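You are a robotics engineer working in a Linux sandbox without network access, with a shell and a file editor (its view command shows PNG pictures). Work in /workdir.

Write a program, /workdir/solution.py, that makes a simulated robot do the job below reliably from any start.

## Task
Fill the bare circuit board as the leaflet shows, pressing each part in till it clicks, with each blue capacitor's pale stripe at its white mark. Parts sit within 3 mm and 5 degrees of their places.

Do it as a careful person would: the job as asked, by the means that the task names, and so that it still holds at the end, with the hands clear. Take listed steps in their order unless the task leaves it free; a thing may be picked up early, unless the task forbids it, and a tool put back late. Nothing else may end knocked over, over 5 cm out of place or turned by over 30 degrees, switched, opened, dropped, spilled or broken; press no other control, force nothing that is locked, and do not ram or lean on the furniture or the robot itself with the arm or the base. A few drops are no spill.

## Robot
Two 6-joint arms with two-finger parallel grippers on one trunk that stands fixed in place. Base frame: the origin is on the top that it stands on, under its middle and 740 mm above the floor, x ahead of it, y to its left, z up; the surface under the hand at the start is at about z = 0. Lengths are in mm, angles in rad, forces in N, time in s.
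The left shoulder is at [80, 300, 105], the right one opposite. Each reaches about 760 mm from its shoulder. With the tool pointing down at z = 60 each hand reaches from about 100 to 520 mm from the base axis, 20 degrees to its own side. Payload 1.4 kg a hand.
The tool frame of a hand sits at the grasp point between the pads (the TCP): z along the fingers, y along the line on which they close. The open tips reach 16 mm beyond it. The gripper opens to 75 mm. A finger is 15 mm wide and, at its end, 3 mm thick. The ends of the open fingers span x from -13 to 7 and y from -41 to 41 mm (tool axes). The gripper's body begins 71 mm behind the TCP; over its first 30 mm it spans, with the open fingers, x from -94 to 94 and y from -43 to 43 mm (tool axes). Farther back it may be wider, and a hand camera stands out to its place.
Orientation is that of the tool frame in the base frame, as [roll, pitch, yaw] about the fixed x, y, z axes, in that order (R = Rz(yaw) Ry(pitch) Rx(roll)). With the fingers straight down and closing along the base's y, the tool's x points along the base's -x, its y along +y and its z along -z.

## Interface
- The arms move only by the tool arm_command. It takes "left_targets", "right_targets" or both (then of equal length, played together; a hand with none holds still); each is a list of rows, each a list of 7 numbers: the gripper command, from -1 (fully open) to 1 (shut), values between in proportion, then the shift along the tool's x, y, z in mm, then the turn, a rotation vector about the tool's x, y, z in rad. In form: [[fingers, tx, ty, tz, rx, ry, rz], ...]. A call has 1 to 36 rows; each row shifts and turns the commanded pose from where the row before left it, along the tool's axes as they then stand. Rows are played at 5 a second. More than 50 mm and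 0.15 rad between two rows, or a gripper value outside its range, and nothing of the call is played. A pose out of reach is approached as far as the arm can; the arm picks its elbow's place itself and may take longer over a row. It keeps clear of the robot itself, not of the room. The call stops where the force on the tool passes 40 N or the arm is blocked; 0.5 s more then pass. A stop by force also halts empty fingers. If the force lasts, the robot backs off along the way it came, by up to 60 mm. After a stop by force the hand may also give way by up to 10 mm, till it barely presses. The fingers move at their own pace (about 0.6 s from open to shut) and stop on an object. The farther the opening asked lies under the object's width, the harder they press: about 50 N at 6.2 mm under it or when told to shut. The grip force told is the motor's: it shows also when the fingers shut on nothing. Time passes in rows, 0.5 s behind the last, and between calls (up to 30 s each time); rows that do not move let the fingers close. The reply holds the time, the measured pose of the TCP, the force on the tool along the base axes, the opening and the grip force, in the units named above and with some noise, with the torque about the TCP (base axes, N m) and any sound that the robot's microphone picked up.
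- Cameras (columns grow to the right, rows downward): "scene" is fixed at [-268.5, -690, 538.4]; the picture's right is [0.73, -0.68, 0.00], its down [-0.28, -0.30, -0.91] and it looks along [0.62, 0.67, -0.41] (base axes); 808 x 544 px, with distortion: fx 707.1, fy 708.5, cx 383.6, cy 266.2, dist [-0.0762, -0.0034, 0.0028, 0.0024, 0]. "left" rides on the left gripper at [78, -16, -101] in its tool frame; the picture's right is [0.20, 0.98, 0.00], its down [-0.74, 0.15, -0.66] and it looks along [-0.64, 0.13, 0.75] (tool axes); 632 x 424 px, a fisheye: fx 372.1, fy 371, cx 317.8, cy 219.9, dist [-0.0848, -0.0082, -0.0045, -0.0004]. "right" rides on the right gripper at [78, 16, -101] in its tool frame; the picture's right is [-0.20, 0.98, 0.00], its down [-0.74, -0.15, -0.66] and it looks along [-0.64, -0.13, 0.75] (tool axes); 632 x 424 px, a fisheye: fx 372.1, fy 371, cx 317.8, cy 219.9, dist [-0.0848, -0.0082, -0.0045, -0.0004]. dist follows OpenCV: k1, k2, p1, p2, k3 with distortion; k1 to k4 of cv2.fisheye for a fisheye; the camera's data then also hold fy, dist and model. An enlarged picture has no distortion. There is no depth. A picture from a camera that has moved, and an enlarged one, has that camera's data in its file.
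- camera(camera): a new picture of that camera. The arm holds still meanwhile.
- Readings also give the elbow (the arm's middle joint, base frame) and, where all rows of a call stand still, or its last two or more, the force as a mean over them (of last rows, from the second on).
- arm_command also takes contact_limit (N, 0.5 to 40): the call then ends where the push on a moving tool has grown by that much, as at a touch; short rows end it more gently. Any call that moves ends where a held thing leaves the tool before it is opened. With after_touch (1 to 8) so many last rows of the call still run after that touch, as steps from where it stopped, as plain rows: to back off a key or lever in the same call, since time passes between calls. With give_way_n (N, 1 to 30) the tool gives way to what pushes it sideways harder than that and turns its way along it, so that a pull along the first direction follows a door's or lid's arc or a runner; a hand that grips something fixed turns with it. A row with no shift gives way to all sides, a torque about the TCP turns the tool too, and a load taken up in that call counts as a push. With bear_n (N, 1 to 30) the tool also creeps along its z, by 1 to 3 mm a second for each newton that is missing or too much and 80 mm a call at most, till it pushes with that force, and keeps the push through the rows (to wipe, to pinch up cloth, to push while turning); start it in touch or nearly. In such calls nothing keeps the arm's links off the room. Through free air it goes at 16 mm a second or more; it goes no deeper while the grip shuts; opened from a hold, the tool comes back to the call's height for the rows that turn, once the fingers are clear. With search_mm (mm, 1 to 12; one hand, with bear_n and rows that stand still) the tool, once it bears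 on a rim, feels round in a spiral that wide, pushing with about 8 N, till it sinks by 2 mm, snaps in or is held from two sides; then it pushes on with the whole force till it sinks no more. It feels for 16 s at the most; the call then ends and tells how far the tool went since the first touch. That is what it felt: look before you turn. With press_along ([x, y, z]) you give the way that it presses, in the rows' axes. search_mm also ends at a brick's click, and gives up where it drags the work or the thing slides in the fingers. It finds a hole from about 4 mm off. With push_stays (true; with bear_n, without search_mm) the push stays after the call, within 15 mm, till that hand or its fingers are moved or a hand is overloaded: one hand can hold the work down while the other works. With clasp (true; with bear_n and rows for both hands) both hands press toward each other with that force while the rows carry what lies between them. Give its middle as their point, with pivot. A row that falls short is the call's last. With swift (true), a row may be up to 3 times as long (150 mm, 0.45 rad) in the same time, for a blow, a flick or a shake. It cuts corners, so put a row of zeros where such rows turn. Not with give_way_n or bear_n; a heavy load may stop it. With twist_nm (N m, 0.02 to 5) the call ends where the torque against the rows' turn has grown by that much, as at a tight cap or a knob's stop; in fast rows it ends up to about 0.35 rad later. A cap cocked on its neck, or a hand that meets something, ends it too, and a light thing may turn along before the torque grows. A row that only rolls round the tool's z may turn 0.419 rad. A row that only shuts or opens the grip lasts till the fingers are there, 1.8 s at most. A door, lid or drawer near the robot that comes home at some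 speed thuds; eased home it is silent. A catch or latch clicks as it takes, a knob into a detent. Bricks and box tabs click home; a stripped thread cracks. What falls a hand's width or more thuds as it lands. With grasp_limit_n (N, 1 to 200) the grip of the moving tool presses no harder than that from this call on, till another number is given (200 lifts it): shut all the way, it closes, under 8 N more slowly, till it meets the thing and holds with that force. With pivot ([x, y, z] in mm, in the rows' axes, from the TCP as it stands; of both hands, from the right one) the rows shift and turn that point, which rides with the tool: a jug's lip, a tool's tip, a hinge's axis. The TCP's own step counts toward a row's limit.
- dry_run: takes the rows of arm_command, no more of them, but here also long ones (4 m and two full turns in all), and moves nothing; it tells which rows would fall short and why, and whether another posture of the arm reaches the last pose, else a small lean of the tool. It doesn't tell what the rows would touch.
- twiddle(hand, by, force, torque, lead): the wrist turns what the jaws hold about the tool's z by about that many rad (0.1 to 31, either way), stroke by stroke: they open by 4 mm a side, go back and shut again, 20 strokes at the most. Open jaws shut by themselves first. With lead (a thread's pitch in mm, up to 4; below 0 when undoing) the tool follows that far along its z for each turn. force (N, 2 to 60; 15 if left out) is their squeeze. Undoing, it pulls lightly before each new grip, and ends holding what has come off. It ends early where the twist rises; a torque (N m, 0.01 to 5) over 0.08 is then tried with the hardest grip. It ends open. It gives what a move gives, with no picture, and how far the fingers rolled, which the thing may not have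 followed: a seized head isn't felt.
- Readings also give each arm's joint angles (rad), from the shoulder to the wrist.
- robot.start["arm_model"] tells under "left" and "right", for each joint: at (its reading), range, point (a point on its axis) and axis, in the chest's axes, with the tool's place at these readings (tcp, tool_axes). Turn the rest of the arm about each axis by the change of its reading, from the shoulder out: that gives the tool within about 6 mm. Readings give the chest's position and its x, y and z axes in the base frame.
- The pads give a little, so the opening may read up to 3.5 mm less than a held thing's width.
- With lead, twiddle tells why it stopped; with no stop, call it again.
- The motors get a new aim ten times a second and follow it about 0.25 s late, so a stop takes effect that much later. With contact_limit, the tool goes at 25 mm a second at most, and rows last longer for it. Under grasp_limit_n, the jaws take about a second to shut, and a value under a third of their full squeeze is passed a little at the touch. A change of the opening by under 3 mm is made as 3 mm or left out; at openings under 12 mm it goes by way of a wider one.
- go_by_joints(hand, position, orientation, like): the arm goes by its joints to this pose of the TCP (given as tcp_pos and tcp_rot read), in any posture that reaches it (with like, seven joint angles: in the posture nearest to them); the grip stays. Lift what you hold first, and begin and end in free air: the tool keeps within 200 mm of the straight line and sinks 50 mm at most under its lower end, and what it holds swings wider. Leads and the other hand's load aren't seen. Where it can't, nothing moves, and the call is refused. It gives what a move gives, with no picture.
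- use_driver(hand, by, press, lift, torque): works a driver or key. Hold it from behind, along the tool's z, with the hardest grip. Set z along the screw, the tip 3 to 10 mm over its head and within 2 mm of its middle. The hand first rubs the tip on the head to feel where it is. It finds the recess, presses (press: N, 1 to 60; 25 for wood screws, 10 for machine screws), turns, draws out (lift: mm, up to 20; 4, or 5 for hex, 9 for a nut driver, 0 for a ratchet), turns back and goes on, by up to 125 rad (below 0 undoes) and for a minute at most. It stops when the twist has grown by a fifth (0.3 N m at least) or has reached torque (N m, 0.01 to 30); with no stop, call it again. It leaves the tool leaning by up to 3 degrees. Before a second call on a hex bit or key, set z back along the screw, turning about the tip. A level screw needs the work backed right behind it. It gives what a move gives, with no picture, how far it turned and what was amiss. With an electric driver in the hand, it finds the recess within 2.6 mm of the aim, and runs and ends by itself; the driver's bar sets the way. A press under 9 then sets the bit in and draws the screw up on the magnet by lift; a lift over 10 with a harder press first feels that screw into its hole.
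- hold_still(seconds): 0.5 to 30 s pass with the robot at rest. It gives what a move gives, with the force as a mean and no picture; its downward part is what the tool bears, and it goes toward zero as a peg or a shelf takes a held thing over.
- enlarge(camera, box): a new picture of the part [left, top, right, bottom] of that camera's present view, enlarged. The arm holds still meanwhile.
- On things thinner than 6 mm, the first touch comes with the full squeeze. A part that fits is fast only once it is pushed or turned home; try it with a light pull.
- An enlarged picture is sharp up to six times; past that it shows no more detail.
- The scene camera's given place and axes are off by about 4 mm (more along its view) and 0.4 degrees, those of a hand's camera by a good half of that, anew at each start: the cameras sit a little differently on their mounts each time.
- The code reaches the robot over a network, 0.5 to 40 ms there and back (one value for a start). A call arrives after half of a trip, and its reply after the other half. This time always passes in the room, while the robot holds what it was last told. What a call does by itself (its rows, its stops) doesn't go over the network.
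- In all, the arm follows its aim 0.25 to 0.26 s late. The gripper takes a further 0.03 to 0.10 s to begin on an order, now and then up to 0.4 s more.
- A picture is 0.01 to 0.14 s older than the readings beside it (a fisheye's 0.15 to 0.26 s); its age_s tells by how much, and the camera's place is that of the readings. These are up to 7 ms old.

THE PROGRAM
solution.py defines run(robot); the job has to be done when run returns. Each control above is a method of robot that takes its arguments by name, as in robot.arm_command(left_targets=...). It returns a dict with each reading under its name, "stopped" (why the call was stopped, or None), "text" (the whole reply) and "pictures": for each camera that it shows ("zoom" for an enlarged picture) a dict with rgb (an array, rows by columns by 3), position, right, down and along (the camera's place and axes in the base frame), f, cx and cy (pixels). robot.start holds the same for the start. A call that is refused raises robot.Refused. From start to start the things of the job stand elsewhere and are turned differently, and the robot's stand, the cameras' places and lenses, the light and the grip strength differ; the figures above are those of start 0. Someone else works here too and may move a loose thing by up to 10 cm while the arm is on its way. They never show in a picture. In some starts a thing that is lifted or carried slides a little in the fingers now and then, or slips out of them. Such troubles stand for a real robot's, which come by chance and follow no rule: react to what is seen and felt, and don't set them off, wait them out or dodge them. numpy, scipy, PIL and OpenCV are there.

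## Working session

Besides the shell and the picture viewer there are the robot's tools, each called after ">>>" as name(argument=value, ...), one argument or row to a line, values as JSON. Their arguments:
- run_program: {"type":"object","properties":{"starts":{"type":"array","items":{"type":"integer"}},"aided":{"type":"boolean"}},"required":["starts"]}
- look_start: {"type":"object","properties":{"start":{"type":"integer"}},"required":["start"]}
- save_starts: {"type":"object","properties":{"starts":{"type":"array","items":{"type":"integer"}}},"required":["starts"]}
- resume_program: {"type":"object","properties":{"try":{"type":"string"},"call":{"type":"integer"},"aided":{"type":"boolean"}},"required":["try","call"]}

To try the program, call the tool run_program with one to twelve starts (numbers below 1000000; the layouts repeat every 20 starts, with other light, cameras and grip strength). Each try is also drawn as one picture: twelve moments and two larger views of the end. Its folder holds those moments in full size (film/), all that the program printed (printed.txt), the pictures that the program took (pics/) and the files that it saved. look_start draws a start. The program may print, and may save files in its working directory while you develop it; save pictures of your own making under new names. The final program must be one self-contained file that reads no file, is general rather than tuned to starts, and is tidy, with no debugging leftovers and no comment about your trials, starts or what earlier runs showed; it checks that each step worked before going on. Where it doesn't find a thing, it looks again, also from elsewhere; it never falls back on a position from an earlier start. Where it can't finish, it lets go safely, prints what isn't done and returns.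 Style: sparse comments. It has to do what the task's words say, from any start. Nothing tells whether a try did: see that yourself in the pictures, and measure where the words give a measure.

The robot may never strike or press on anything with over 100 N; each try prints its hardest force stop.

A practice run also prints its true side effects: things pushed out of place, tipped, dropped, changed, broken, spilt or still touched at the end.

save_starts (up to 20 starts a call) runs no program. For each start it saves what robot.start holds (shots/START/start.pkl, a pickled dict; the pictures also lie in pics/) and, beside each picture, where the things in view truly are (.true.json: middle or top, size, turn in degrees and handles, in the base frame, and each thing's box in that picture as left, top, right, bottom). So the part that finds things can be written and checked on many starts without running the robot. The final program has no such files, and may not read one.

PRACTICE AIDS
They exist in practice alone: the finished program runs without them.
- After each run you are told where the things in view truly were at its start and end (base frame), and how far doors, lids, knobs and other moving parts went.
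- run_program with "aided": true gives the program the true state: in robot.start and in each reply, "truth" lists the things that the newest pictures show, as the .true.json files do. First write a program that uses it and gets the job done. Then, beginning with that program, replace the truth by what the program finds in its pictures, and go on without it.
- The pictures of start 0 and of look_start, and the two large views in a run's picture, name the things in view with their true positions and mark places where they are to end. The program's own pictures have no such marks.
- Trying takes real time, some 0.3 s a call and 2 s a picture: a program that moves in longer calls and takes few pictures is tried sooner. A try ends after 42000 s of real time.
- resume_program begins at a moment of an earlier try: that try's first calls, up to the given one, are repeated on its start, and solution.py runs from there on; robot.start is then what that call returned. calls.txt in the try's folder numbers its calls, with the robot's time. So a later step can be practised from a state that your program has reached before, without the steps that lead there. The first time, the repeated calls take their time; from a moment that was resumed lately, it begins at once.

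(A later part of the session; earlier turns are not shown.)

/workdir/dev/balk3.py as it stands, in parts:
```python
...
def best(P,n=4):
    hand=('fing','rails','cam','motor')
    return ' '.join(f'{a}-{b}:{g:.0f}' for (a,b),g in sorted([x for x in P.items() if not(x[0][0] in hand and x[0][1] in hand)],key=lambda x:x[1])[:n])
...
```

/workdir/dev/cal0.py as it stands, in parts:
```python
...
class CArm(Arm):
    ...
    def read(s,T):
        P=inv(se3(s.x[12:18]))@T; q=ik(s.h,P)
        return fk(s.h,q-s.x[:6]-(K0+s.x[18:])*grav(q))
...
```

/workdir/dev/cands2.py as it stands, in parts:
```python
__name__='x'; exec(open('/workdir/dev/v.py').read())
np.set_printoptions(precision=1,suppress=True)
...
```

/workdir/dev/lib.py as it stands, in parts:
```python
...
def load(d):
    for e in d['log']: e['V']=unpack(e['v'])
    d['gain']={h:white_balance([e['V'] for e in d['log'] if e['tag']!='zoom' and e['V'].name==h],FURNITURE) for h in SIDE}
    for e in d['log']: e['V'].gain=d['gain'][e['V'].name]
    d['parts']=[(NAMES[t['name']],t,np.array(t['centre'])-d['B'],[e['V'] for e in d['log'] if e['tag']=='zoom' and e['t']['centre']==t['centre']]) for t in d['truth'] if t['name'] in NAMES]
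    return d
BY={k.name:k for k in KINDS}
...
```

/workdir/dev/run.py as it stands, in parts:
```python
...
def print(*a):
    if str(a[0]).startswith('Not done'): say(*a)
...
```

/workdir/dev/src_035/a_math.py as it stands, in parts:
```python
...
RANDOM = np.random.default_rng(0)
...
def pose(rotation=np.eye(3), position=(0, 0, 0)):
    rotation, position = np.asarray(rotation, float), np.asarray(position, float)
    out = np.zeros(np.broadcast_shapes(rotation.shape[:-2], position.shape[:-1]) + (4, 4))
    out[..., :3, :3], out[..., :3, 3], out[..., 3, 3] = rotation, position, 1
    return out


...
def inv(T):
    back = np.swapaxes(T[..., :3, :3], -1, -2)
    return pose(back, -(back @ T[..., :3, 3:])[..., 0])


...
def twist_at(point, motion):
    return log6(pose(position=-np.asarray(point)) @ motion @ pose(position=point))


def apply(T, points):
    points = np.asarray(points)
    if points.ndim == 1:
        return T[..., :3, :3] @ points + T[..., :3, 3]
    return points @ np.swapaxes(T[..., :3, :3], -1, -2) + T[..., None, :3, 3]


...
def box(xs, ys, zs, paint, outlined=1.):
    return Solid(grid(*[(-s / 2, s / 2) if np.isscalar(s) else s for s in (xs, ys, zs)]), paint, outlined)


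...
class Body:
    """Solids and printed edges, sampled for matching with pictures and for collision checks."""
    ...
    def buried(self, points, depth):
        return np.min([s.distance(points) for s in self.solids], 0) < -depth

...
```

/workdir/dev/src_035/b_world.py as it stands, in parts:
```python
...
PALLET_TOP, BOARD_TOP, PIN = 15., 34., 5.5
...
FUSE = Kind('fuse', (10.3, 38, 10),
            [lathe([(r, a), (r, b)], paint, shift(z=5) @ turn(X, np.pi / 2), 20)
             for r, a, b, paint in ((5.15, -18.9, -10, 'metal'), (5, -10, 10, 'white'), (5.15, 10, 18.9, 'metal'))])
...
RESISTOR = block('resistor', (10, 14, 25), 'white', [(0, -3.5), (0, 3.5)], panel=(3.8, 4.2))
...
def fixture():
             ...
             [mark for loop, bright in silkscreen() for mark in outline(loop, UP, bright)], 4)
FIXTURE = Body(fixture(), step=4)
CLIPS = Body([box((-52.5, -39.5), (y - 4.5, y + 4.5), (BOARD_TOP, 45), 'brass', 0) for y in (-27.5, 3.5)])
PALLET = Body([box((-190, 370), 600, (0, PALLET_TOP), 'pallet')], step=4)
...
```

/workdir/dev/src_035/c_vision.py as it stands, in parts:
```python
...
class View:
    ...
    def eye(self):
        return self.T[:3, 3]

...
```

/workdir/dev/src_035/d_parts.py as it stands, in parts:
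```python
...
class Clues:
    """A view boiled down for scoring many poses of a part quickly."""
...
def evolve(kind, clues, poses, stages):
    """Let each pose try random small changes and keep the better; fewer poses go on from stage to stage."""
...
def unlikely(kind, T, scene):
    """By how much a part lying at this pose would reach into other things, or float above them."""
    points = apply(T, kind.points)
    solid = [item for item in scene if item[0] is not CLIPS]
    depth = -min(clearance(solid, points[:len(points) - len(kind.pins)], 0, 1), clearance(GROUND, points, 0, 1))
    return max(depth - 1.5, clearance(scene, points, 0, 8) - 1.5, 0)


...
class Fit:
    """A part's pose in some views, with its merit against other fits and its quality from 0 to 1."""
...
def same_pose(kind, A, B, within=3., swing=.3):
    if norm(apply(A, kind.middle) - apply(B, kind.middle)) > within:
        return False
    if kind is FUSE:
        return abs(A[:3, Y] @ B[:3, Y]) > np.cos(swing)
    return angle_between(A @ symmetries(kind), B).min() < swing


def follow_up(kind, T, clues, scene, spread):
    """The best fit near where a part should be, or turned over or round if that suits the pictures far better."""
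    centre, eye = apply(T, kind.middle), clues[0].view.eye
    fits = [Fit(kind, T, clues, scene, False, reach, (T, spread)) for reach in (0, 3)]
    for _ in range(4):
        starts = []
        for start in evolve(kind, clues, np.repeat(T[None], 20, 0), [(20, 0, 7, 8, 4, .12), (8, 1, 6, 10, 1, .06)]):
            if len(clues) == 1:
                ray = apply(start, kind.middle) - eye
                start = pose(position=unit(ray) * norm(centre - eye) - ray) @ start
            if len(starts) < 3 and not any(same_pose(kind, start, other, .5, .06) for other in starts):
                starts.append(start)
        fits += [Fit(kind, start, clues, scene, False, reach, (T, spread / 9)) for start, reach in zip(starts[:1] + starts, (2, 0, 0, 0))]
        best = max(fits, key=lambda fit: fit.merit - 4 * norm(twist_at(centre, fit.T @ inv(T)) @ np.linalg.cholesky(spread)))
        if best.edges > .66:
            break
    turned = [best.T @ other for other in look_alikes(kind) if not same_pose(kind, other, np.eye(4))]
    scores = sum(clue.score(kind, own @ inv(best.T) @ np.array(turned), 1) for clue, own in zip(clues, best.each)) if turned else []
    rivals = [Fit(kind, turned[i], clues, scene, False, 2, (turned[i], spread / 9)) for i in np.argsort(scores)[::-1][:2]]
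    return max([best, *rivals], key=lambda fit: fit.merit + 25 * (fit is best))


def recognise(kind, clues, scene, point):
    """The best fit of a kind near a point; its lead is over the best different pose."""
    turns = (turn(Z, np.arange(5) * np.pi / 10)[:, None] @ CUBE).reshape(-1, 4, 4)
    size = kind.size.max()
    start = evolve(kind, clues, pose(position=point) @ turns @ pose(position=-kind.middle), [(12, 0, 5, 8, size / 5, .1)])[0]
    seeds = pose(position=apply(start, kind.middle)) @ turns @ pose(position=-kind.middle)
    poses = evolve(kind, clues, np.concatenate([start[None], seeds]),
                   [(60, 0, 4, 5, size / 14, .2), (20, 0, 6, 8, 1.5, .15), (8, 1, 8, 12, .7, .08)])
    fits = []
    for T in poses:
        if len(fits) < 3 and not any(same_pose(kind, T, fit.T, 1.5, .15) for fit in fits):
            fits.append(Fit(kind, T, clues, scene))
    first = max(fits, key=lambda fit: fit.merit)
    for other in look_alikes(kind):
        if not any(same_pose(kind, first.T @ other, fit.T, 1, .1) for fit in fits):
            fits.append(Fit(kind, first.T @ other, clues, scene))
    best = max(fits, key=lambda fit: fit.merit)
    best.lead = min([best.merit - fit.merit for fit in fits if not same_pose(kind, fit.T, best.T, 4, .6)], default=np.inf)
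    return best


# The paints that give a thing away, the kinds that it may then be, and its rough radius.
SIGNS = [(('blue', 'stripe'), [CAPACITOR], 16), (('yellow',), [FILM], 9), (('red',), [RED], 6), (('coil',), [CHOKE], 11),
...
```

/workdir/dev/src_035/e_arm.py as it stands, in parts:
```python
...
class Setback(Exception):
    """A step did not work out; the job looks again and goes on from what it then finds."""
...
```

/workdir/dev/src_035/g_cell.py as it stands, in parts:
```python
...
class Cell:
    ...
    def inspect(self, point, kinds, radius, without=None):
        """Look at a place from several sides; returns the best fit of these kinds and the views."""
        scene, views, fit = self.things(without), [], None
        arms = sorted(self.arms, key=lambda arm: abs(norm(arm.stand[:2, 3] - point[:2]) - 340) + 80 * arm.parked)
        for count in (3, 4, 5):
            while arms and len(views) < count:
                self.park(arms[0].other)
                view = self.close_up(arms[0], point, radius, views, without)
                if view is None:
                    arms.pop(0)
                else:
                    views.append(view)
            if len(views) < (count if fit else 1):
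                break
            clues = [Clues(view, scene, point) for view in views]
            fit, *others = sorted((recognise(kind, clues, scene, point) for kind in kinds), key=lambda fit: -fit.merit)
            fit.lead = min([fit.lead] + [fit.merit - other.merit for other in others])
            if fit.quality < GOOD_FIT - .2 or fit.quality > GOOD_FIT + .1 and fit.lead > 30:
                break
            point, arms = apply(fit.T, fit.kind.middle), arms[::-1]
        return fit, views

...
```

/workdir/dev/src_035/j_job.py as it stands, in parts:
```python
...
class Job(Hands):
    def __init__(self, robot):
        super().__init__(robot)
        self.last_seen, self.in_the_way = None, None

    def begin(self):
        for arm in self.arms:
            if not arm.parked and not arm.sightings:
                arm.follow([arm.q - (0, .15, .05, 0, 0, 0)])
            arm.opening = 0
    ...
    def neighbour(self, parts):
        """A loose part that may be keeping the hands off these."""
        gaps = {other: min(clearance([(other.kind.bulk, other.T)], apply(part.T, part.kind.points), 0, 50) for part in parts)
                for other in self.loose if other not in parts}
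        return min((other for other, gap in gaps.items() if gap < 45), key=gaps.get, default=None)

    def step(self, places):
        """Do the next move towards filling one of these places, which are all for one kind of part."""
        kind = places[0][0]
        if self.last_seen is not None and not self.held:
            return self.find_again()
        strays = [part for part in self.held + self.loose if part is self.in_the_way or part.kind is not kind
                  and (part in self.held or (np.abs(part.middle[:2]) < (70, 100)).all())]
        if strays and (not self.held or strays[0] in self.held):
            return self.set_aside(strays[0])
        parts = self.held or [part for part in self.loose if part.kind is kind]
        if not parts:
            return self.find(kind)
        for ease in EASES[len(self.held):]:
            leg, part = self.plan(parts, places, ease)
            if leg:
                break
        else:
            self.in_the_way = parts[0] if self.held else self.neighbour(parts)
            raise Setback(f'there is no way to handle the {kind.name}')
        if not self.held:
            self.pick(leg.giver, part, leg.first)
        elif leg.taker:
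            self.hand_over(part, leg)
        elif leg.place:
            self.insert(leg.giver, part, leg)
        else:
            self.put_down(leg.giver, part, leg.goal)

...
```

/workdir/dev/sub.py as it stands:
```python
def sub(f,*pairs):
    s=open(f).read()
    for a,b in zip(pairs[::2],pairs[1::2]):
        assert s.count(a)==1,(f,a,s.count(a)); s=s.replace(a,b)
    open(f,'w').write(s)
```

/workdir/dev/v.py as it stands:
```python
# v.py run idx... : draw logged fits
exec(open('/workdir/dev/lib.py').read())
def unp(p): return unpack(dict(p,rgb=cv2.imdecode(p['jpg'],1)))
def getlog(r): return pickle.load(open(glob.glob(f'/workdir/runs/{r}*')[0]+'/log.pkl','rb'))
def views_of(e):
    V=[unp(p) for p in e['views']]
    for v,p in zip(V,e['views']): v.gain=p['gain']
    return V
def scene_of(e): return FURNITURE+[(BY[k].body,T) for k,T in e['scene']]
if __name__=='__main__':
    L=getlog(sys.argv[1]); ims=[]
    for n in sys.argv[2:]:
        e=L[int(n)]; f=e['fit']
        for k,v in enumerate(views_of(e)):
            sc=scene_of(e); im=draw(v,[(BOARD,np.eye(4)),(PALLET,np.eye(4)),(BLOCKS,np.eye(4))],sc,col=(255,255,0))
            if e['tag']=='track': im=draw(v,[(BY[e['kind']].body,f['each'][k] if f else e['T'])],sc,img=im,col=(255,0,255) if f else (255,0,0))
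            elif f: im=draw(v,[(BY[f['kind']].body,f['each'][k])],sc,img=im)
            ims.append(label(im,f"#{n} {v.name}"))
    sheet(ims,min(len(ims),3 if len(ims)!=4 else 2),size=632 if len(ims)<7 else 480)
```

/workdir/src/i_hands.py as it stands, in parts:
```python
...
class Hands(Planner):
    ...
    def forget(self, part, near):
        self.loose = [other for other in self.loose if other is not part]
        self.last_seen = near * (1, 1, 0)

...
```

```bash
cd /workdir && python - <<'E'
exec(open('dev/sub.py').read())
sub('src/g_cell.py',
"""            fit, *others = sorted((recognise(kind, clues, scene, point) for kind in kinds), key=lambda fit: -fit.merit)
""",
"""            fits = sorted((recognise(kind, clues, scene, point) for kind in kinds), key=lambda fit: -fit.merit)
            fit, *others = [fit for fit in fits if fit.quality > max(other.quality for other in fits) - .45]
""")
sub('src/d_parts.py',
"""    solid = [item for item in scene if item[0] is not CLIPS]
""","""    solid = [item for item in scene if item[0] is not CLIPS] + [(UNDER_BOARD, np.eye(4))]
""")
sub('src/b_world.py',
"""FIXTURE = Body(fixture(), step=4)
""","""UNDER_BOARD = Body([box(130, 190, (0, BOARD_TOP), 'other', 0)])
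FIXTURE = Body(fixture(), step=4)
""")
E
sed -n '/^def clearance/,/^def /p' src/a_math.py; awk '$1>=700 && $1<=790' runs/035_start111/trace.txt | cut -c1-150
```

```text
def clearance(scene, points, radii=0., most=10.):
    """Least gap between the scene and each set of balls (..., n, 3), up to a limit."""
    shape = points.shape[:-1]
    flat = points.reshape(-1, 3).astype(np.float32)
    radii = np.broadcast_to(np.float32(radii), shape).ravel()
    gap = np.full(len(flat), most, np.float32)
    for body, T in scene:
        corners = apply(T, body.corners)
        near = np.flatnonzero(flat[:, Z] - radii < corners[:, Z].max() + most)
        for axis in (X, Y):
            value, reach = flat[near, axis], radii[near] + most
            near = near[(value > corners[:, axis].min() - reach) & (value < corners[:, axis].max() + reach)]
        if not len(near):
            continue
        local, reach = apply(inv(T).astype(np.float32), flat[near]), radii[near] + most
        columns = np.ascontiguousarray(local.T)
        low, high = columns.min(1) - reach.max(), columns.max(1) + reach.max()
        for solid in body.solids:
            if (solid.low > high).any() or (solid.high < low).any():
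                continue
            middle, half = np.float32(solid.centre)[:, None], np.float32(solid.high - solid.low)[:, None] / 2
            some = np.flatnonzero((np.abs(columns - middle) - half).max(0) < reach)
            if len(some):
                where = near[some]
                gap[where] = np.minimum(gap[where], solid.distance(local[some]) - radii[where])
    return gap.reshape(shape).min(-1)
702    fit #97 e0.59 c0.57 [ 0.  -0.5  1.   1.1 -0.5 -2.1] [ 0.  -0.5  1.   1.1 -0.5 -2.1]
702   peck [-2.2  1.3  7.6] [-2.4  1.3  7.5] [ 1.1 -0.1 -1.6]  2 T(-49.0 26.0 51.0) tilt 1
705    fit #98 e0.58 c0.29 [ 0.1  0.  -0.1 -0.4 -0.3 -0.3] [ 0.1  0.  -0.1 -0.4 -0.3 -0.3]
705   peck [0.2 0.4 5.4] [0.2 0.4 5.4] [-0.  -0.5 -0.4]  2 T(-47.0 26.0 48.0) tilt 1
706    press [  0.  -31.  -12.2   8.5 -10.7  -2.4] [ 0.  -0.9  3.7] [-45.7  26.   38.3]
707    press [  0.  -55.8 -24.3  13.6 -18.2  -2.9] [-1.7 -1.3  8.3] [-46.1  26.3  36.4]
709    fit #99 e0.59 c0.36 [-0.   0.   0.  -0.2  0.   0. ] [-0.   0.   0.1 -0.2  0.   0. ]
709   probe [0.2 0.3 4.5] [0.2 0.3 4.5] [-0.2 -0.4 -0.5] IN 2 T(-47.0 26.0 47.0) tilt 1
711    press [ -0.  -78.5 -40.4  23.9 -26.9  -3.7] [-1.2  0.5 12.6] [-46.   26.4  33.9]
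712    ! right None ['heard: snap']
712    press [ -0.  -98.7 -58.6  36.8 -35.7  -4.6] [-0.4  0.5 17.3] [-46.2  26.2  30.3]
713    press [ 0.  -7.8  0.2  2.3 -3.2 -1.1] [-1.7 -2.3 -0.7] [-45.9  25.7  33.5]
714    width right 15.0 15.0
715 plan rectifier 0 lr 3.1 1s
715  pick t=1378
718    fit #100 NONE
718 SETBACK the rectifier is not where it was
718  recover t=1388
719    width left 42.0 41.8
720    width right 15.0 15.0
720  find_again t=1391
731  inspect #101 [ -58. -188.   27.] rectifier q0.93 lead101 n3
731 plan rectifier 0 lr 3.1 0s
731  pick t=1411
734    fit #102 NONE
734 SETBACK the rectifier is not where it was
734  recover t=1425
735    width left 42.0 42.2
736    width right 15.0 15.0
736  find_again t=1428
747  inspect #103 [ -58. -188.   27.] rectifier q0.97 lead135 n3
747 plan rectifier 0 lr 3.1 0s
747  pick t=1449
750    fit #104 NONE
750 SETBACK the rectifier is not where it was
750  recover t=1463
751    width left 42.0 42.5
752    width right 15.0 15.0
752  find_again t=1466
763  inspect #105 [ -58. -188.   27.] rectifier q0.96 lead180 n3
763 plan rectifier 0 lr 3.1 0s
763  pick t=1488
766    fit #106 NONE
766 SETBACK the rectifier is not where it was
766  recover t=1499
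767    width left 42.0 41.8
768    width right 15.0 15.0
768  find_again t=1503
779  inspect #107 [ -58. -188.   27.] rectifier q0.95 lead127 n3
779 plan rectifier 0 lr 3.0 0s
779  pick t=1529
782    fit #108 e0.73 c0.72 [ 0.2  0.2  0.7  0.2 -0.5 -0.1]
786    settle 2.9->0.8 in 3
790    settle 4.4->0.9 in 3
```

```bash
cd /workdir && python dev/v.py 035_start111 100 102 104 108 && cat > dev/t1.py <<'E'
__name__='x'; exec(open('/workdir/dev/v.py').read())
L=getlog('035_start111')
for n in (100,102,104,106,108):
    e=L[n]; V=views_of(e); sc=scene_of(e); kind=BY[e['kind']]; clues=[Clues(v,sc,apply(e['T'],kind.middle)) for v in V]
    for rep in range(2):
        f=follow_up(kind,e['T'],clues,sc,e['spread']); c=apply(e['T'],kind.middle)
        print(n,f'q{f.quality:.2f} e{f.edges:.2f} c{f.colour:.2f} merit{f.merit:.0f}',twist_at(c,f.each[0]@inv(e['T']))*np.repeat([1,57.3],3))
    f=Fit(kind,e['T'],clues,sc,False,0,(e['T'],e['spread']));print('   plain',f'q{f.quality:.2f} e{f.edges:.2f} c{f.colour:.2f} merit{f.merit:.0f}',twist_at(c,f.each[0]@inv(e['T']))*np.repeat([1,57.3],3))
E
python dev/t1.py
```

```text
100 q0.72 e0.37 c0.70 merit247 [  2.45   0.17  -1.4    0.23   0.28 -89.01]
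100 q0.73 e0.38 c0.71 merit250 [  2.44   0.17  -1.39   0.23   0.25 -89.04]
   plain q1.08 e0.73 c0.71 merit216 [-0.33 -0.13  0.19  0.19 -0.42 -0.12]
102 q0.72 e0.36 c0.73 merit249 [ 2.56 -0.2  -1.23  1.29  0.4  89.99]
102 q0.72 e0.36 c0.73 merit249 [ 2.56 -0.2  -1.23  1.29  0.4  89.99]
   plain q1.07 e0.72 c0.72 merit213 [-0.07 -0.27  0.47  0.12 -0.41 -0.19]
104 q0.73 e0.37 c0.72 merit246 [ 5.36 -1.27 -2.56  0.79  0.29 89.79]
104 q0.73 e0.37 c0.72 merit246 [ 5.36 -1.27 -2.56  0.79  0.29 89.79]
   plain q1.08 e0.72 c0.71 merit214 [-0.31 -0.1   0.38 -0.06 -0.43 -0.12]
106 q0.72 e0.35 c0.73 merit246 [ 3.55 -0.65 -1.46  1.45  0.57 89.89]
106 q0.72 e0.35 c0.73 merit246 [ 3.55 -0.65 -1.46  1.45  0.57 89.89]
   plain q1.08 e0.72 c0.72 merit215 [-0.06 -0.3   0.73  0.01 -0.42 -0.15]
108 q1.09 e0.73 c0.72 merit219 [ 0.16  0.16  0.7   0.16 -0.51 -0.13]
108 q1.09 e0.73 c0.72 merit219 [ 0.16  0.16  0.7   0.16 -0.51 -0.13]
   plain q1.09 e0.73 c0.72 merit219 [ 0.16  0.16  0.7   0.16 -0.51 -0.13]
```

```bash
cd /workdir && sed -n '/^class Body/,/^def clearance/p' src/a_math.py; sed -n '/^def in_sight/,/^def /p' src/a_math.py; sed -n 1,82p src/b_world.py; ls dev
```

```text
class Body:
    """Solids and printed edges, sampled for matching with pictures and for collision checks."""

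    def __init__(self, solids, marks=(), step=2.5, repaint=None):
        self.solids = solids
        self.corners = np.concatenate([s.corners for s in solids])
        self.centre = (self.corners.min(0) + self.corners.max(0)) / 2
        self.radius = norm(self.corners - self.centre).max()
        self.marks, self.step, self.repaint = marks, step, repaint
        self._edges = self._skin = None

    def buried(self, points, depth):
        return np.min([s.distance(points) for s in self.solids], 0) < -depth

    @property
    def edges(self):
        """Rows of point, direction, the two faces' normals, length, sharpness and polarity."""
        if self._edges is None:
            lines = [(*e, e[2] @ e[3] < .7, 0, s.outlined) for s in self.solids if s.outlined for e in s.edges]
            lines += [(a, b, n, n, True, bright, 1) for a, b, n, bright in self.marks]
            rows = []
            for a, b, n1, n2, sharp, bright, weight in lines:
                length = norm(b - a)
                count = int(np.clip(np.round(length / self.step), 1, 40))
                rows += [np.r_[a + (b - a) * (k + .5) / count, (b - a) / length, n1, n2,
                               weight * min(length / count, 1.5 * self.step), sharp, bright] for k in range(count)]
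            rows = np.array(rows)
            self._edges = rows[~self.buried(rows[:, :3], .05)]
        return self._edges

    @property
    def skin(self):
        """Surface points with their normals, areas and paints."""
        if self._skin is None:
            faces = [(t, n, s.paint) for s in self.solids for t, n in s.triangles]
            corners = np.array([f[0] for f in faces])
            ends = np.cumsum(norm(np.cross(corners[:, 1] - corners[:, 0], corners[:, 2] - corners[:, 0])) / 2)
            k = np.arange(int(np.clip(ends[-1] / 5, 250, 700)))
            which = np.searchsorted(ends, (k + .5) / len(k) * ends[-1])
            a, b = np.sqrt(k * .7548777 % 1)[:, None], (k * .5698403 % 1)[:, None]
            points = (1 - a) * corners[which, 0] + a * (1 - b) * corners[which, 1] + a * b * corners[which, 2]
            normals = np.array([faces[i][1] for i in which])
            paints = np.array([faces[i][2] for i in which], object)
            if self.repaint:
                self.repaint(points, paints)
            keep = ~self.buried(points + .2 * normals, 0)
            self._skin = points[keep], normals[keep], ends[-1] / len(k), paints[keep]
        return self._skin


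def cast(scene, origin, rays):
    """Distance along each unit ray to the first solid of the scene, that solid's paint, and its body's index."""
    rays = rays.astype(np.float32)
    depth, paint, owner = np.full(len(rays), 1e4, np.float32), np.zeros(len(rays), int), np.full(len(rays), -1)

    def towards(directions, offset, radius):
        return directions @ offset.astype(np.float32) > (np.sqrt(offset @ offset - radius ** 2)
                                                         if offset @ offset > radius ** 2 else -1e9)

    for index, (body, T) in enumerate(scene):
        near = np.flatnonzero(towards(rays, apply(T, body.centre) - origin, body.radius))
        if not len(near):
            continue
        start, local = apply(inv(T), origin), rays[near] @ T[:3, :3].astype(np.float32)
        for solid in body.solids:
            some = np.flatnonzero(towards(local, solid.centre - start, solid.radius))
            height = (solid.planes[:, :3] @ start + solid.planes[:, 3]).astype(np.float32)
            if not len(some) or height.max() <= 0:
                continue
            rate = solid.planes[:, :3] @ local[some].T
            front = height > 0
            enter = (height[front, None] / np.maximum(-rate[front], 1e-9)).max(0)
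            leave = (-height[~front, None] / np.maximum(rate[~front], 1e-9)).min(0)
            hit = (enter < leave) & (enter < depth[near[some]])
            where = near[some[hit]]
            depth[where], paint[where], owner[where] = enter[hit], PAINTS.index(solid.paint), index
    return depth, paint, owner


def in_sight(scene, origin, points, slack=.4):
    return cast(scene, origin, unit(points - origin))[0] > norm(points - origin) - slack


def clearance(scene, points, radii=0., most=10.):
def in_sight(scene, origin, points, slack=.4):
    return cast(scene, origin, unit(points - origin))[0] > norm(points - origin) - slack


def clearance(scene, points, radii=0., most=10.):


# ---------------------------------------------------------------- the kit

PAINTS = ['other', 'mat', 'pallet', 'navy', 'board', 'robot', 'brass',
          'white', 'metal', 'red', 'yellow', 'black', 'coil', 'blue', 'stripe', 'grey', 'print']
PALLET_TOP, BOARD_TOP, PIN = 15., 34., 5.5
STRIPE = np.radians(22.2)


class Kind:
    """A sort of part. Its frame has z up from the board, x across its thickness and y along its width."""

    def __init__(self, name, size, solids, pins=(), marks=(), repaint=None):
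        self.name, self.size, self.pins = name, np.array(size, float), np.array(pins, float).reshape(-1, 2)
        legs = [lathe([(.9, 0), (.9, 2 - PIN), (.25, -PIN)], 'metal', shift(x, y), 8, 1.6) for x, y in pins]
        self.body = Body(solids + legs, marks, repaint=repaint)
        self.bulk = Body(solids)
        self.middle = np.array([0, 0, size[Z] / 2])
        self.points = np.concatenate([self.bulk.skin[0][::4], self.bulk.edges[::2, :3], np.c_[self.pins, -PIN + 0 * self.pins[:, 0]]])
        self.paints = sorted(set(self.body.skin[3]) - {'other', 'grey', 'print'})


def block(name, size, paint, pins, marks=(), panel=(0, 0), panel_paint='print', bevel=.15):
    def repaint(points, paints):
        paints[(points[:, Z] > size[Z] - .5) & (np.abs(points[:, :2]) < panel).all(1)] = panel_paint

    return Kind(name, size, [box(size[X] - 2 * bevel, size[Y] - 2 * bevel, (bevel, size[Z] - bevel), paint)], pins, marks, repaint)


def header(name, width, paint, pitch):
    return block(name, (10, width, 13), paint, [(0, -pitch / 2), (0, pitch / 2)], outline(rectangle(7.6, width - 2.4, 13)),
                 (3.9, width / 2 - 1.1), 'other', 0)


def paint_capacitor(points, paints):
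    x, y, z = points.T
    around = np.degrees(np.arctan2(y, x))
    paints[(np.abs(around) > 180 - np.degrees(STRIPE)) & (z > .3)] = 'stripe'
    paints[(np.abs(around + 72) < 45) & (np.abs(z - 30) < 6)] = 'print'
    paints[(np.hypot(x, y) < 11.5) & (z > 49)] = 'grey'


def stripe_edges():
    marks = []
    for side in (1, -1):
        out = np.array([-np.cos(STRIPE), side * np.sin(STRIPE), 0])
        for ends, normal in (([(16.02, 48.5), (16.02, .5)], out), ([(11.6, 50), (14.8, 50)], UP)):
            marks.append((*[r * out + z * UP for r, z in ends[::side]], normal, 6))
    return marks


def ring_piece(start, end, depth, half_width, outlined):
    """A stretch of the choke's ring, between two angles from its top."""
    section = circle(1, sides=12)[:, (0, 2, 1)] * (half_width, 0, depth) + 11.15 * UP
    corners = apply(shift(z=19.4) @ turn(X, np.radians(np.linspace(start, end, 6))), section)
    return Solid(corners.reshape(-1, 3), 'coil', outlined)


FUSE = Kind('fuse', (10.3, 38, 10),
            [lathe([(r, a), (r, b)], paint, shift(z=5) @ turn(X, np.pi / 2), 20)
             for r, a, b, paint in ((5.15, -18.9, -10, 'metal'), (5, -10, 10, 'white'), (5.15, 10, 18.9, 'metal'))])
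RED = header('red header', 12, 'red', 5)
WHITE = header('white header', 20, 'white', 12)
FILM = block('film capacitor', (11, 26, 20), 'yellow', [(0, -10), (0, 10)], panel=(2, 10.5))
RELAY = block('relay', (27, 32, 20), 'black', [(8, 11), (-8, 11), (0, -11)],
              outline(rectangle(24, 1.8, 20, y=14.15), bright=.9), (8, 13), bevel=.3)
RESISTOR = block('resistor', (10, 14, 25), 'white', [(0, -3.5), (0, 3.5)], panel=(3.8, 4.2))
RECTIFIER = Kind('rectifier', (15, 30, 32),
                 [box((-7.2, -2.3), 29.8, (0, 21), 'black'), box((-2.3, 1.3), 30, (0, 32), 'metal')]
                 + [box((1.3, 7.5), (y - .75, y + .75), (0, 32), 'metal', .4) for y in np.linspace(-14.25, 14.25, 6)],
                 [(4.5, 0), (-4.5, 11), (-4.5, -11)])
CHOKE = Kind('choke', (22, 34, 35),
             [box(21.7, 33.7, (.1, 3.9), 'black'), ring_piece(32, 140, 5.8, 7, .25), ring_piece(-140, -32, 5.8, 7, .25),
              ring_piece(-32, 32, 4.4, 4.4, .4), ring_piece(140, 220, 4.4, 4.4, 0)], [(0, -13), (0, 13)])
CAPACITOR = Kind('capacitor', (32, 32, 50), [lathe([(16, .1), (16, 48.7), (15.6, 49.6), (14.7, 50)], 'blue')], [(-5, 0), (5, 0)],
                 stripe_edges() + outline(circle(11.4, 50)), paint_capacitor)

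CAPACITOR_ROW = (63, 21, -21, -63)
LEAFLET = [(FUSE, -46, -12), (RED, -46, -84), (WHITE, -46, 78), (FILM, -4, 22), (FILM, -4, -18), (RELAY, -4, 68),
           (RESISTOR, -46, 50), (RESISTOR, -46, 26), (RECTIFIER, -44.5, -56), (CHOKE, -4, -64),
           *[(CAPACITOR, 41, y) for y in CAPACITOR_ROW]]
_cfg.py
anchortest.py
aniso.py
aniso2.py
balk.py
balk2.py
balk3.py
base0.py
berth.py
bias.py
board0.py
board_only.py
cal0.py
caldata.pkl
caldata.py
calmod.py
cam0.py
cands.py
cands2.py
chk.py
chokebase.py
chokeland.py
chokesearch.py
choketest.py
chokeview.py
collect.py
det.py
dims.py
dist.py
drift.py
e10.py
e2.py
e3.py
e4.py
e5.py
e6.py
e7.py
e8.py
e9.py
fade.py
fade2.py
fade3.py
fade4.py
fitall.py
fits.pkl
flex.py
fric.py
furn.py
k0.py
lib.py
lift1.py
mid.py
miss.py
mk.sh
offs.py
offs2.py
offs3.py
offs4.py
pecks.py
plantest.py
presses.py
probeanchor.py
recal.py
refit.py
relayview.py
rerun.py
resid.py
rises.py
run.py
seatbias.py
shape.py
show.py
sight.pkl
src_029
src_030
src_035
sub.py
sum.py
survey.py
t.py
t1.py
tex.py
v.py
watchtest.py
watchtest2.py
watchtest3.py
x1.py
z.py
```

```bash
cd /workdir && grep -n "skin" src/*.py | cut -c1-140; python - <<'E'
exec(open('dev/sub.py').read())
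sub('src/a_math.py',
'''        """Surface points with their normals, areas and paints."""''','''        """Surface points with their normals, areas and paints, but for those in narrow slots."""''',
"keep = ~self.buried(points + .2 * normals, 0)","keep = ~self.buried(points + .2 * normals, 0) & ~self.buried(points + 5 * normals, 0)")
sub('src/d_parts.py',
"""    return max([best, *rivals], key=lambda fit: fit.merit + 25 * (fit is best))
""","""    return max([best, *[fit for fit in rivals if fit.edges > best.edges - .1]], key=lambda fit: fit.merit + 25 * (fit is best))
""")
E
cat > dev/reinspect.py <<'E'
# replay logged inspections/tracks of some kinds with the current code
__name__='x'; exec(open('/workdir/dev/v.py').read())
want=sys.argv[1].split(',')
for r in sys.argv[2:]:
  for d in sorted(glob.glob(f'/workdir/runs/{r}*')):
    L=pickle.load(open(d+'/log.pkl','rb')); out=[]
    for n,e in enumerate(L):
        if e['tag']=='inspect' and e['fit'] and set(want)&set(e['kinds']):
            V=views_of(e); sc=scene_of(e); clues=[Clues(v,sc,e['point']) for v in V]; o=e['fit']
            fits=sorted((recognise(BY[k],clues,sc,e['point']) for k in e['kinds']),key=lambda f:-f.merit)
            f,*others=[f for f in fits if f.quality>max(x.quality for x in fits)-.45]; lead=min([f.lead]+[f.merit-x.merit for x in others])
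            same=f.kind.name==o['kind'] and same_pose(f.kind,f.T,o['T'],1,.06)
            if max(f.quality,o['quality'])>.45: out.append(f"#{n} {f.kind.name[:4]} {o['quality']:.2f}>{f.quality:.2f} L{o['lead']:.0f}>{lead:.0f}"+('' if same else f" DIFF({o['kind']})"))
    print(d[-12:],'; '.join(out),flush=True)
E
(python dev/reinspect.py rectifier 035 > /tmp/r1.txt & python dev/reinspect.py rectifier 030 029_start29 > /tmp/r2.txt; wait; cat /tmp/r1.txt /tmp/r2.txt); python dev/t1.py | grep -v plain
```

```text
src/a_math.py:143:        self._edges = self._skin = None
src/a_math.py:165:    def skin(self):
src/a_math.py:167:        if self._skin is None:
src/a_math.py:180:            self._skin = points[keep], normals[keep], ends[-1] / len(k), paints[keep]
src/a_math.py:181:        return self._skin
src/b_world.py:20:        self.points = np.concatenate([self.bulk.skin[0][::4], self.bulk.edges[::2, :3], np.c_[self.pins, -PIN + 0 * self.p
src/b_world.py:21:        self.paints = sorted(set(self.body.skin[3]) - {'other', 'grey', 'print'})
src/d_parts.py:77:        points, normals, area, paints = kind.body.skin
035_start104 #5 rect 0.95>0.95 L203>259; #8 fuse 0.80>0.79 L271>inf; #12 rela 0.97>0.97 L106>97; #13 resi 1.12>1.12 L68>71; #14 resi 0.85>0.85 L47>43; #15 whit 1.08>1.08 L70>69
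035_start108 #4 rect 0.84>0.85 L188>185; #5 fuse 0.86>0.86 L389>inf; #10 rela 0.89>0.89 L87>86; #11 resi 0.89>0.89 L65>72; #12 resi 1.05>1.05 L54>54; #13 whit 0.06>0.93 L31>14 DIFF(rectifier); #37 whit 0.05>0.93 L5>57 DIFF(rectifier); #42 whit 0.86>0.20 L24>25 DIFF(white header)
035_start110 #6 resi 1.08>1.07 L72>68; #7 fuse 0.96>0.96 L382>inf; #12 rela 0.99>1.00 L109>112; #13 rect 1.02>1.01 L202>202; #14 resi 0.90>0.89 L61>56; #15 whit 1.02>1.02 L96>95
035_start111 #5 rect 0.97>0.94 L174>187; #9 rela 1.03>1.03 L104>96; #13 resi 0.98>0.99 L63>62; #14 whit 1.19>1.19 L107>112; #15 resi 0.92>0.93 L70>65; #16 fuse 0.97>0.97 L348>inf; #101 rect 0.93>0.90 L101>109; #103 rect 0.97>0.94 L135>137; #105 rect 0.96>0.94 L180>179; #107 rect 0.95>0.93 L127>130
030_start100 #5 fuse 0.93>0.94 L372>inf; #12 rela 1.01>1.01 L103>103; #13 rect 1.02>1.01 L151>147; #14 resi 0.93>0.93 L39>37; #15 resi 1.13>1.13 L79>79; #16 whit 1.06>1.06 L87>86; #129 resi 0.98>0.99 L49>53; #150 resi 0.98>0.98 L64>67; #199 resi 0.97>0.97 L53>63; #201 rect 1.06>1.04 L146>133; #237 rect 0.78>0.78 L313>299
030_start101 #3 rela 0.86>0.87 L115>110; #4 rect 1.00>0.98 L129>159; #12 fuse 0.91>-0.00 L333>15 DIFF(fuse); #13 resi 0.94>0.95 L55>55; #14 whit 1.14>1.14 L60>54; #15 resi 1.04>1.04 L73>59
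030_start102 #5 rect 1.01>0.98 L206>207; #6 fuse 0.74>0.67 L337>303; #10 rela 0.85>0.84 L91>57; #11 resi 0.95>0.96 L63>76; #12 resi 0.94>0.71 L95>22 DIFF(resistor); #13 whit 1.01>1.01 L69>70; #74 resi 0.81>0.79 L42>31; #76 resi 0.79>0.77 L46>39; #78 resi 0.79>0.79 L48>44; #80 resi 0.67>0.61 L31>21; #82 resi 0.76>0.76 L46>45; #84 resi 0.72>0.71 L68>54; #86 resi 0.77>0.74 L30>31; #88 resi 0.89>0.89 L44>44; #90 resi 0.75>0.75 L54>57; #165 resi 0.95>0.96 L81>86
030_start103 #12 rela 0.85>0.85 L98>94; #13 rect 1.08>1.06 L231>243; #15 resi 0.91>0.91 L48>41; #16 whit 1.22>1.22 L102>103; #17 resi 0.97>0.97 L38>35; #21 fuse 0.87>0.88 L329>inf
/029_start29 #5 rect 0.95>0.93 L78>75; #8 fuse 0.90>0.91 L269>inf; #12 rela 0.77>0.77 L90>89; #13 resi 1.01>1.01 L75>80; #14 resi 0.93>0.93 L52>53; #15 whit 1.05>1.04 L61>58; #98 rect 1.03>1.02 L163>162
100 q1.09 e0.73 c0.71 merit204 [-0.35 -0.12  0.2   0.19 -0.42 -0.11]
100 q1.09 e0.73 c0.71 merit204 [-0.35 -0.12  0.2   0.19 -0.42 -0.12]
102 q1.07 e0.72 c0.72 merit200 [-0.07 -0.27  0.47  0.12 -0.41 -0.19]
102 q1.07 e0.72 c0.72 merit200 [-0.07 -0.27  0.47  0.12 -0.41 -0.19]
104 q1.08 e0.72 c0.71 merit201 [-0.31 -0.1   0.38 -0.06 -0.43 -0.12]
104 q1.08 e0.72 c0.71 merit201 [-0.31 -0.1   0.38 -0.06 -0.43 -0.12]
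106 q1.08 e0.72 c0.72 merit202 [-0.06 -0.3   0.74  0.01 -0.42 -0.15]
106 q1.08 e0.72 c0.72 merit202 [-0.06 -0.3   0.74  0.01 -0.42 -0.15]
108 q1.09 e0.73 c0.72 merit206 [ 0.16  0.16  0.7   0.16 -0.51 -0.13]
108 q1.09 e0.73 c0.72 merit206 [ 0.16  0.16  0.7   0.16 -0.51 -0.13]
```

```bash
cd /workdir && cat > dev/t1.py <<'E'
__name__='x'; exec(open('/workdir/dev/v.py').read())
for r,n,kind in (('030_start101',12,FUSE),('030_start102',12,RESISTOR),('030_start102',6,FUSE)):
    e=getlog(r)[n]; V=views_of(e); sc=scene_of(e); clues=[Clues(v,sc,e['point']) for v in V]
    print(r,e['point'],apply(e['fit']['T'],kind.middle),len(V),unlikely(kind,e['fit']['T'],sc))
    for rep in range(6):
        f=recognise(kind,clues,sc,e['point'])
        print('  ',kind.name,f'q{f.quality:.2f} e{f.edges:.2f} c{f.colour:.2f} merit{f.merit:.0f} amiss{f.amiss:.1f} lead{f.lead:.0f}',apply(f.T,kind.middle),f.T[:3,2 if kind is not FUSE else 1])
E
python dev/t1.py; python dev/v.py 030_start101 12
```

```text
030_start101 [-177.    8.   23.] [-165.12   16.87   20.69] 3 0
   fuse q0.92 e0.61 c0.61 merit289 amiss0.0 lead398 [-165.12   16.87   20.69] [-0.8 -0.6 -0. ]
   fuse q-0.07 e0.19 c0.33 merit-117 amiss8.5 leadinf [-177.81   10.35    7.33] [ 0.07 -0.13  0.99]
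   fuse q-0.03 e0.22 c0.31 merit-110 amiss8.1 leadinf [-178.18    8.65    6.74] [ 0.1  -0.01  0.99]
   fuse q-0.03 e0.21 c0.33 merit-109 amiss8.1 leadinf [-178.3     8.04    6.41] [0.1  0.02 0.99]
   fuse q0.91 e0.62 c0.60 merit284 amiss0.0 lead392 [-165.1    16.9    20.75] [-0.8  -0.6  -0.01]
   fuse q-0.08 e0.22 c0.23 merit-118 amiss8.3 leadinf [-172.29   12.71    9.28] [-0.2  -0.23  0.95]
030_start102 [-204.  275.    6.] [-199.    275.38    7.57] 3 0
   resistor q0.93 e0.65 c0.57 merit264 amiss0.0 lead94 [-198.99  275.39    7.56] [ 0.1  -0.99 -0.01]
   resistor q0.93 e0.65 c0.57 merit265 amiss0.0 lead95 [-199.    275.38    7.58] [ 0.1  -0.99 -0.01]
   resistor q0.93 e0.65 c0.56 merit263 amiss0.0 lead99 [-199.    275.38    7.58] [ 0.1  -0.99 -0.01]
   resistor q0.93 e0.65 c0.57 merit263 amiss0.0 lead93 [-198.99  275.39    7.56] [ 0.1  -0.99 -0.01]
   resistor q0.78 e0.48 c0.59 merit207 amiss0.0 lead30 [-199.59  275.27    7.95] [ 0.1  -0.99 -0.01]
   resistor q0.93 e0.65 c0.57 merit264 amiss0.0 lead94 [-198.99  275.39    7.57] [ 0.1  -0.99 -0.01]
030_start102 [   9. -328.    6.] [  10.79 -327.28    6.38] 5 0
   fuse q0.58 e0.34 c0.48 merit210 amiss0.0 leadinf [  10.81 -327.02    5.88] [-0.87 -0.5  -0.01]
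   fuse q0.65 e0.40 c0.50 merit251 amiss0.0 leadinf [  10.85 -326.92    5.72] [-0.87 -0.5  -0.  ]
   fuse q0.67 e0.42 c0.50 merit270 amiss0.0 leadinf [  10.73 -326.99    6.02] [-0.87 -0.5  -0.  ]
   fuse q0.65 e0.40 c0.50 merit257 amiss0.0 leadinf [  10.83 -326.88    5.9 ] [ 0.87  0.5  -0.  ]
   fuse q0.58 e0.33 c0.49 merit207 amiss0.0 leadinf [  10.88 -326.97    6.03] [-0.87 -0.5  -0.  ]
   fuse q0.69 e0.44 c0.51 merit281 amiss0.0 leadinf [  10.95 -327.04    6.15] [0.87 0.5  0.  ]
```

```bash
cd /workdir && cat > dev/recrate.py <<'E'
# failure rate of recognise on logged good inspections, from the logged point
__name__='x'; exec(open('/workdir/dev/v.py').read())
old=recognise
src=open('/workdir/src/d_parts.py').read(); s=src[src.index('def recognise'):src.index('# The paints that give')]
s=s.replace('def recognise','def new').replace("""    start = evolve(kind, clues, pose(position=point) @ turns @ pose(position=-kind.middle), [(12, 0, 5, 8, size / 5, .1)])[0]
""","""    within = kind.middle + RANDOM.uniform(-.15, .15, (4, len(turns), 3)) * np.arange(4)[:, None, None] * kind.size
    start = evolve(kind, clues, (pose(position=point) @ turns @ pose(position=-within)).reshape(-1, 4, 4), [(16, 0, 5, 8, size / 5, .1)])[0]
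""")
exec(s)
res={'old':[],'new':[]}; tt={'old':0,'new':0}
for r in sys.argv[1:]:
  for d in sorted(glob.glob(f'/workdir/runs/{r}*')):
    L=pickle.load(open(d+'/log.pkl','rb')); cnt=0
    for n,e in enumerate(L):
        if e['tag']=='inspect' and e['fit'] and e['fit']['quality']>.6 and n!=42:
            cnt+=1
            if cnt>16: break
            V=views_of(e)[:3]; sc=scene_of(e); clues=[Clues(v,sc,e['point']) for v in V]; o=e['fit']; kind=BY[o['kind']]
            for name,fn in (('old',old),('new',new)):
                for rep in range(2):
                    t=time.time(); f=fn(kind,clues,sc,e['point']); tt[name]+=time.time()-t
                    ok=same_pose(kind,f.T,o['T'],1.2,.08); res[name].append(ok)
                    if not ok: print(name,d[-8:],n,kind.name,f"{o['quality']:.2f}>{f.quality:.2f} lead{f.lead:.0f} n{len(e['views'])}",flush=True)
print({k:(len(v),len(v)-sum(v),round(tt[k])) for k,v in res.items()})
E
(timeout 570 python dev/recrate.py 035 > /tmp/r1.txt & timeout 570 python dev/recrate.py 030 > /tmp/r2.txt; wait; cat /tmp/r1.txt /tmp/r2.txt)
```

```text
old start108 7 capacitor 0.77>-0.14 lead8 n3
new start110 162 capacitor 1.02>0.97 lead0 n3
new start111 7 capacitor 0.84>0.81 lead51 n3
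{'old': (118, np.int64(1), 107), 'new': (118, np.int64(2), 114)}
old start101 1 capacitor 0.81>0.10 lead105 n3
old start101 6 capacitor 0.75>-0.13 lead79 n4
old start101 12 fuse 0.91>-0.03 leadinf n3
old start102 8 capacitor 0.91>0.88 lead28 n3
old start102 23 red header 0.81>0.55 lead15 n4
old start102 23 red header 0.81>0.57 lead17 n4
new start102 23 red header 0.81>0.55 lead29 n4
new start102 23 red header 0.81>0.58 lead21 n4
{'old': (126, np.int64(6), 111), 'new': (126, np.int64(2), 118)}
```

```bash
cd /workdir && python - <<'E'
exec(open('dev/sub.py').read())
sub('src/d_parts.py',
"""    start = evolve(kind, clues, pose(position=point) @ turns @ pose(position=-kind.middle), [(12, 0, 5, 8, size / 5, .1)])[0]
""","""    within = kind.middle + RANDOM.uniform(-.15, .15, (4, len(turns), 3)) * np.arange(4)[:, None, None] * kind.size
    start = evolve(kind, clues, (pose(position=point) @ turns @ pose(position=-within)).reshape(-1, 4, 4), [(16, 0, 5, 8, size / 5, .1)])[0]
""")
sub('src/j_job.py',
"""        else:
            self.in_the_way = None
            raise Setback(f'there is no way to set the {part.kind.name} aside')
""","""        else:
            self.in_the_way = None
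            if not self.held:
                self.forget(part, part.middle)
            raise Setback(f'there is no way to set the {part.kind.name} aside')
""",
"""            self.in_the_way = parts[0] if self.held else self.neighbour(parts)
""","""            self.in_the_way = parts[0] if self.held else self.neighbour(parts)
            if not self.in_the_way:
                self.forget(parts[0], parts[0].middle)
""")
E
python dev/sum.py 035_start104; python dev/sum.py 035_start110;  python dev/sum.py 035_start111
```

```text
035_start104
  181 fuse: pick inse.. snap3
  213 red header: pick hand inse.. snap4
  255 white header: pick hand inse..s. snap4
  313 film capacitor: pick hand inse..p3.5 snap4
  357 film capacitor: pick hand inse.s. snap4
  414 relay: pick inse.. [442 the relay has shifted in the fingers] hand [451 the relay has shifted in the fingers] inse.. [466 the relay has shifted in the fingers] set_ put_ pick inse.. snap4
  509 resistor: pick put_ pick hand inse..p4.8 snap4
  578 resistor: pick put_ pick hand inse..p3.3 snap3
  652 rectifier: NOPLAN pick put_ pick hand inse.. snap4
  730 choke: pick hand inse.. snap4
  774 capacitor: pick hand inse..p3.3 snap4
  823 capacitor: pick hand inse.. snap4
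  867 capacitor: pick hand inse..s.s.^^.s. snap4
  963 capacitor: pick hand inse.s.s.^^.s.s.^^.s.p5.6s. snap7
035_start110
  195 fuse: pick inse.. snap5
  229 red header: pick put_ pick hand [263 the red header has shifted in the fingers] hand inse.. snap4
  303 white header: pick hand inse.. snap4
  347 film capacitor: pick hand inse..s. snap5
  403 film capacitor: pick hand inse..s.s.^^.^^.p4.6 snap5
  509 relay: pick inse..p4.3 snap4
  537 resistor: pick hand inse..p4.5 snap4
  583 resistor: pick put_ pick hand inse....p4.8 snap4
  660 rectifier: pick hand inse.. snap4
  707 choke: pick hand [722 the left arm stopped: stopped in row 24 (left hand): the held thing le] find2 pick hand inse..s. snap4
  796 capacitor: pick hand inse..p3.4 snap4
  847 capacitor: pick hand inse..s.s.^^.s.s.^^s.s.s.^^s. snap4
  1070 capacitor: pick hand inse..p3.6 snap4
  1127 capacitor: pick [1150 the right hand did not get hold of the capacitor] find2 pick hand inse..s.s.^^..s.s.^^s. snap4
035_start111
  191 fuse: pick inse.. snap3
  220 red header: NOPLAN pick hand put_ pick hand inse.. snap4
  309 white header: pick hand inse.. snap3
  353 film capacitor: pick hand inse...s.s.^^s.s. snap5
  474 film capacitor: pick hand inse..s.s.^^.. snap4
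  566 relay: pick put_ pick inse.. snap5
  619 resistor: pick hand inse..p4.6 snap4
  665 resistor: pick hand inse..p4.5 snap4
  715 rectifier: pick [718 the rectifier is not where it was] find2 pick [734 the rectifier is not where it was] find2 pick [750 the rectifier is not where it was] find2 pick [766 the rectifier is not where it was] find2 pick hand inse.. snap4
  824 choke: pick hand inse.. snap3
  867 capacitor: pick hand inse.s. snap4
  923 capacitor: pick hand inse..p4. snap4
  977 capacitor: pick hand inse..p4.2 snap4
  1024 capacitor: pick hand hand hand inse..p4. snap4
```

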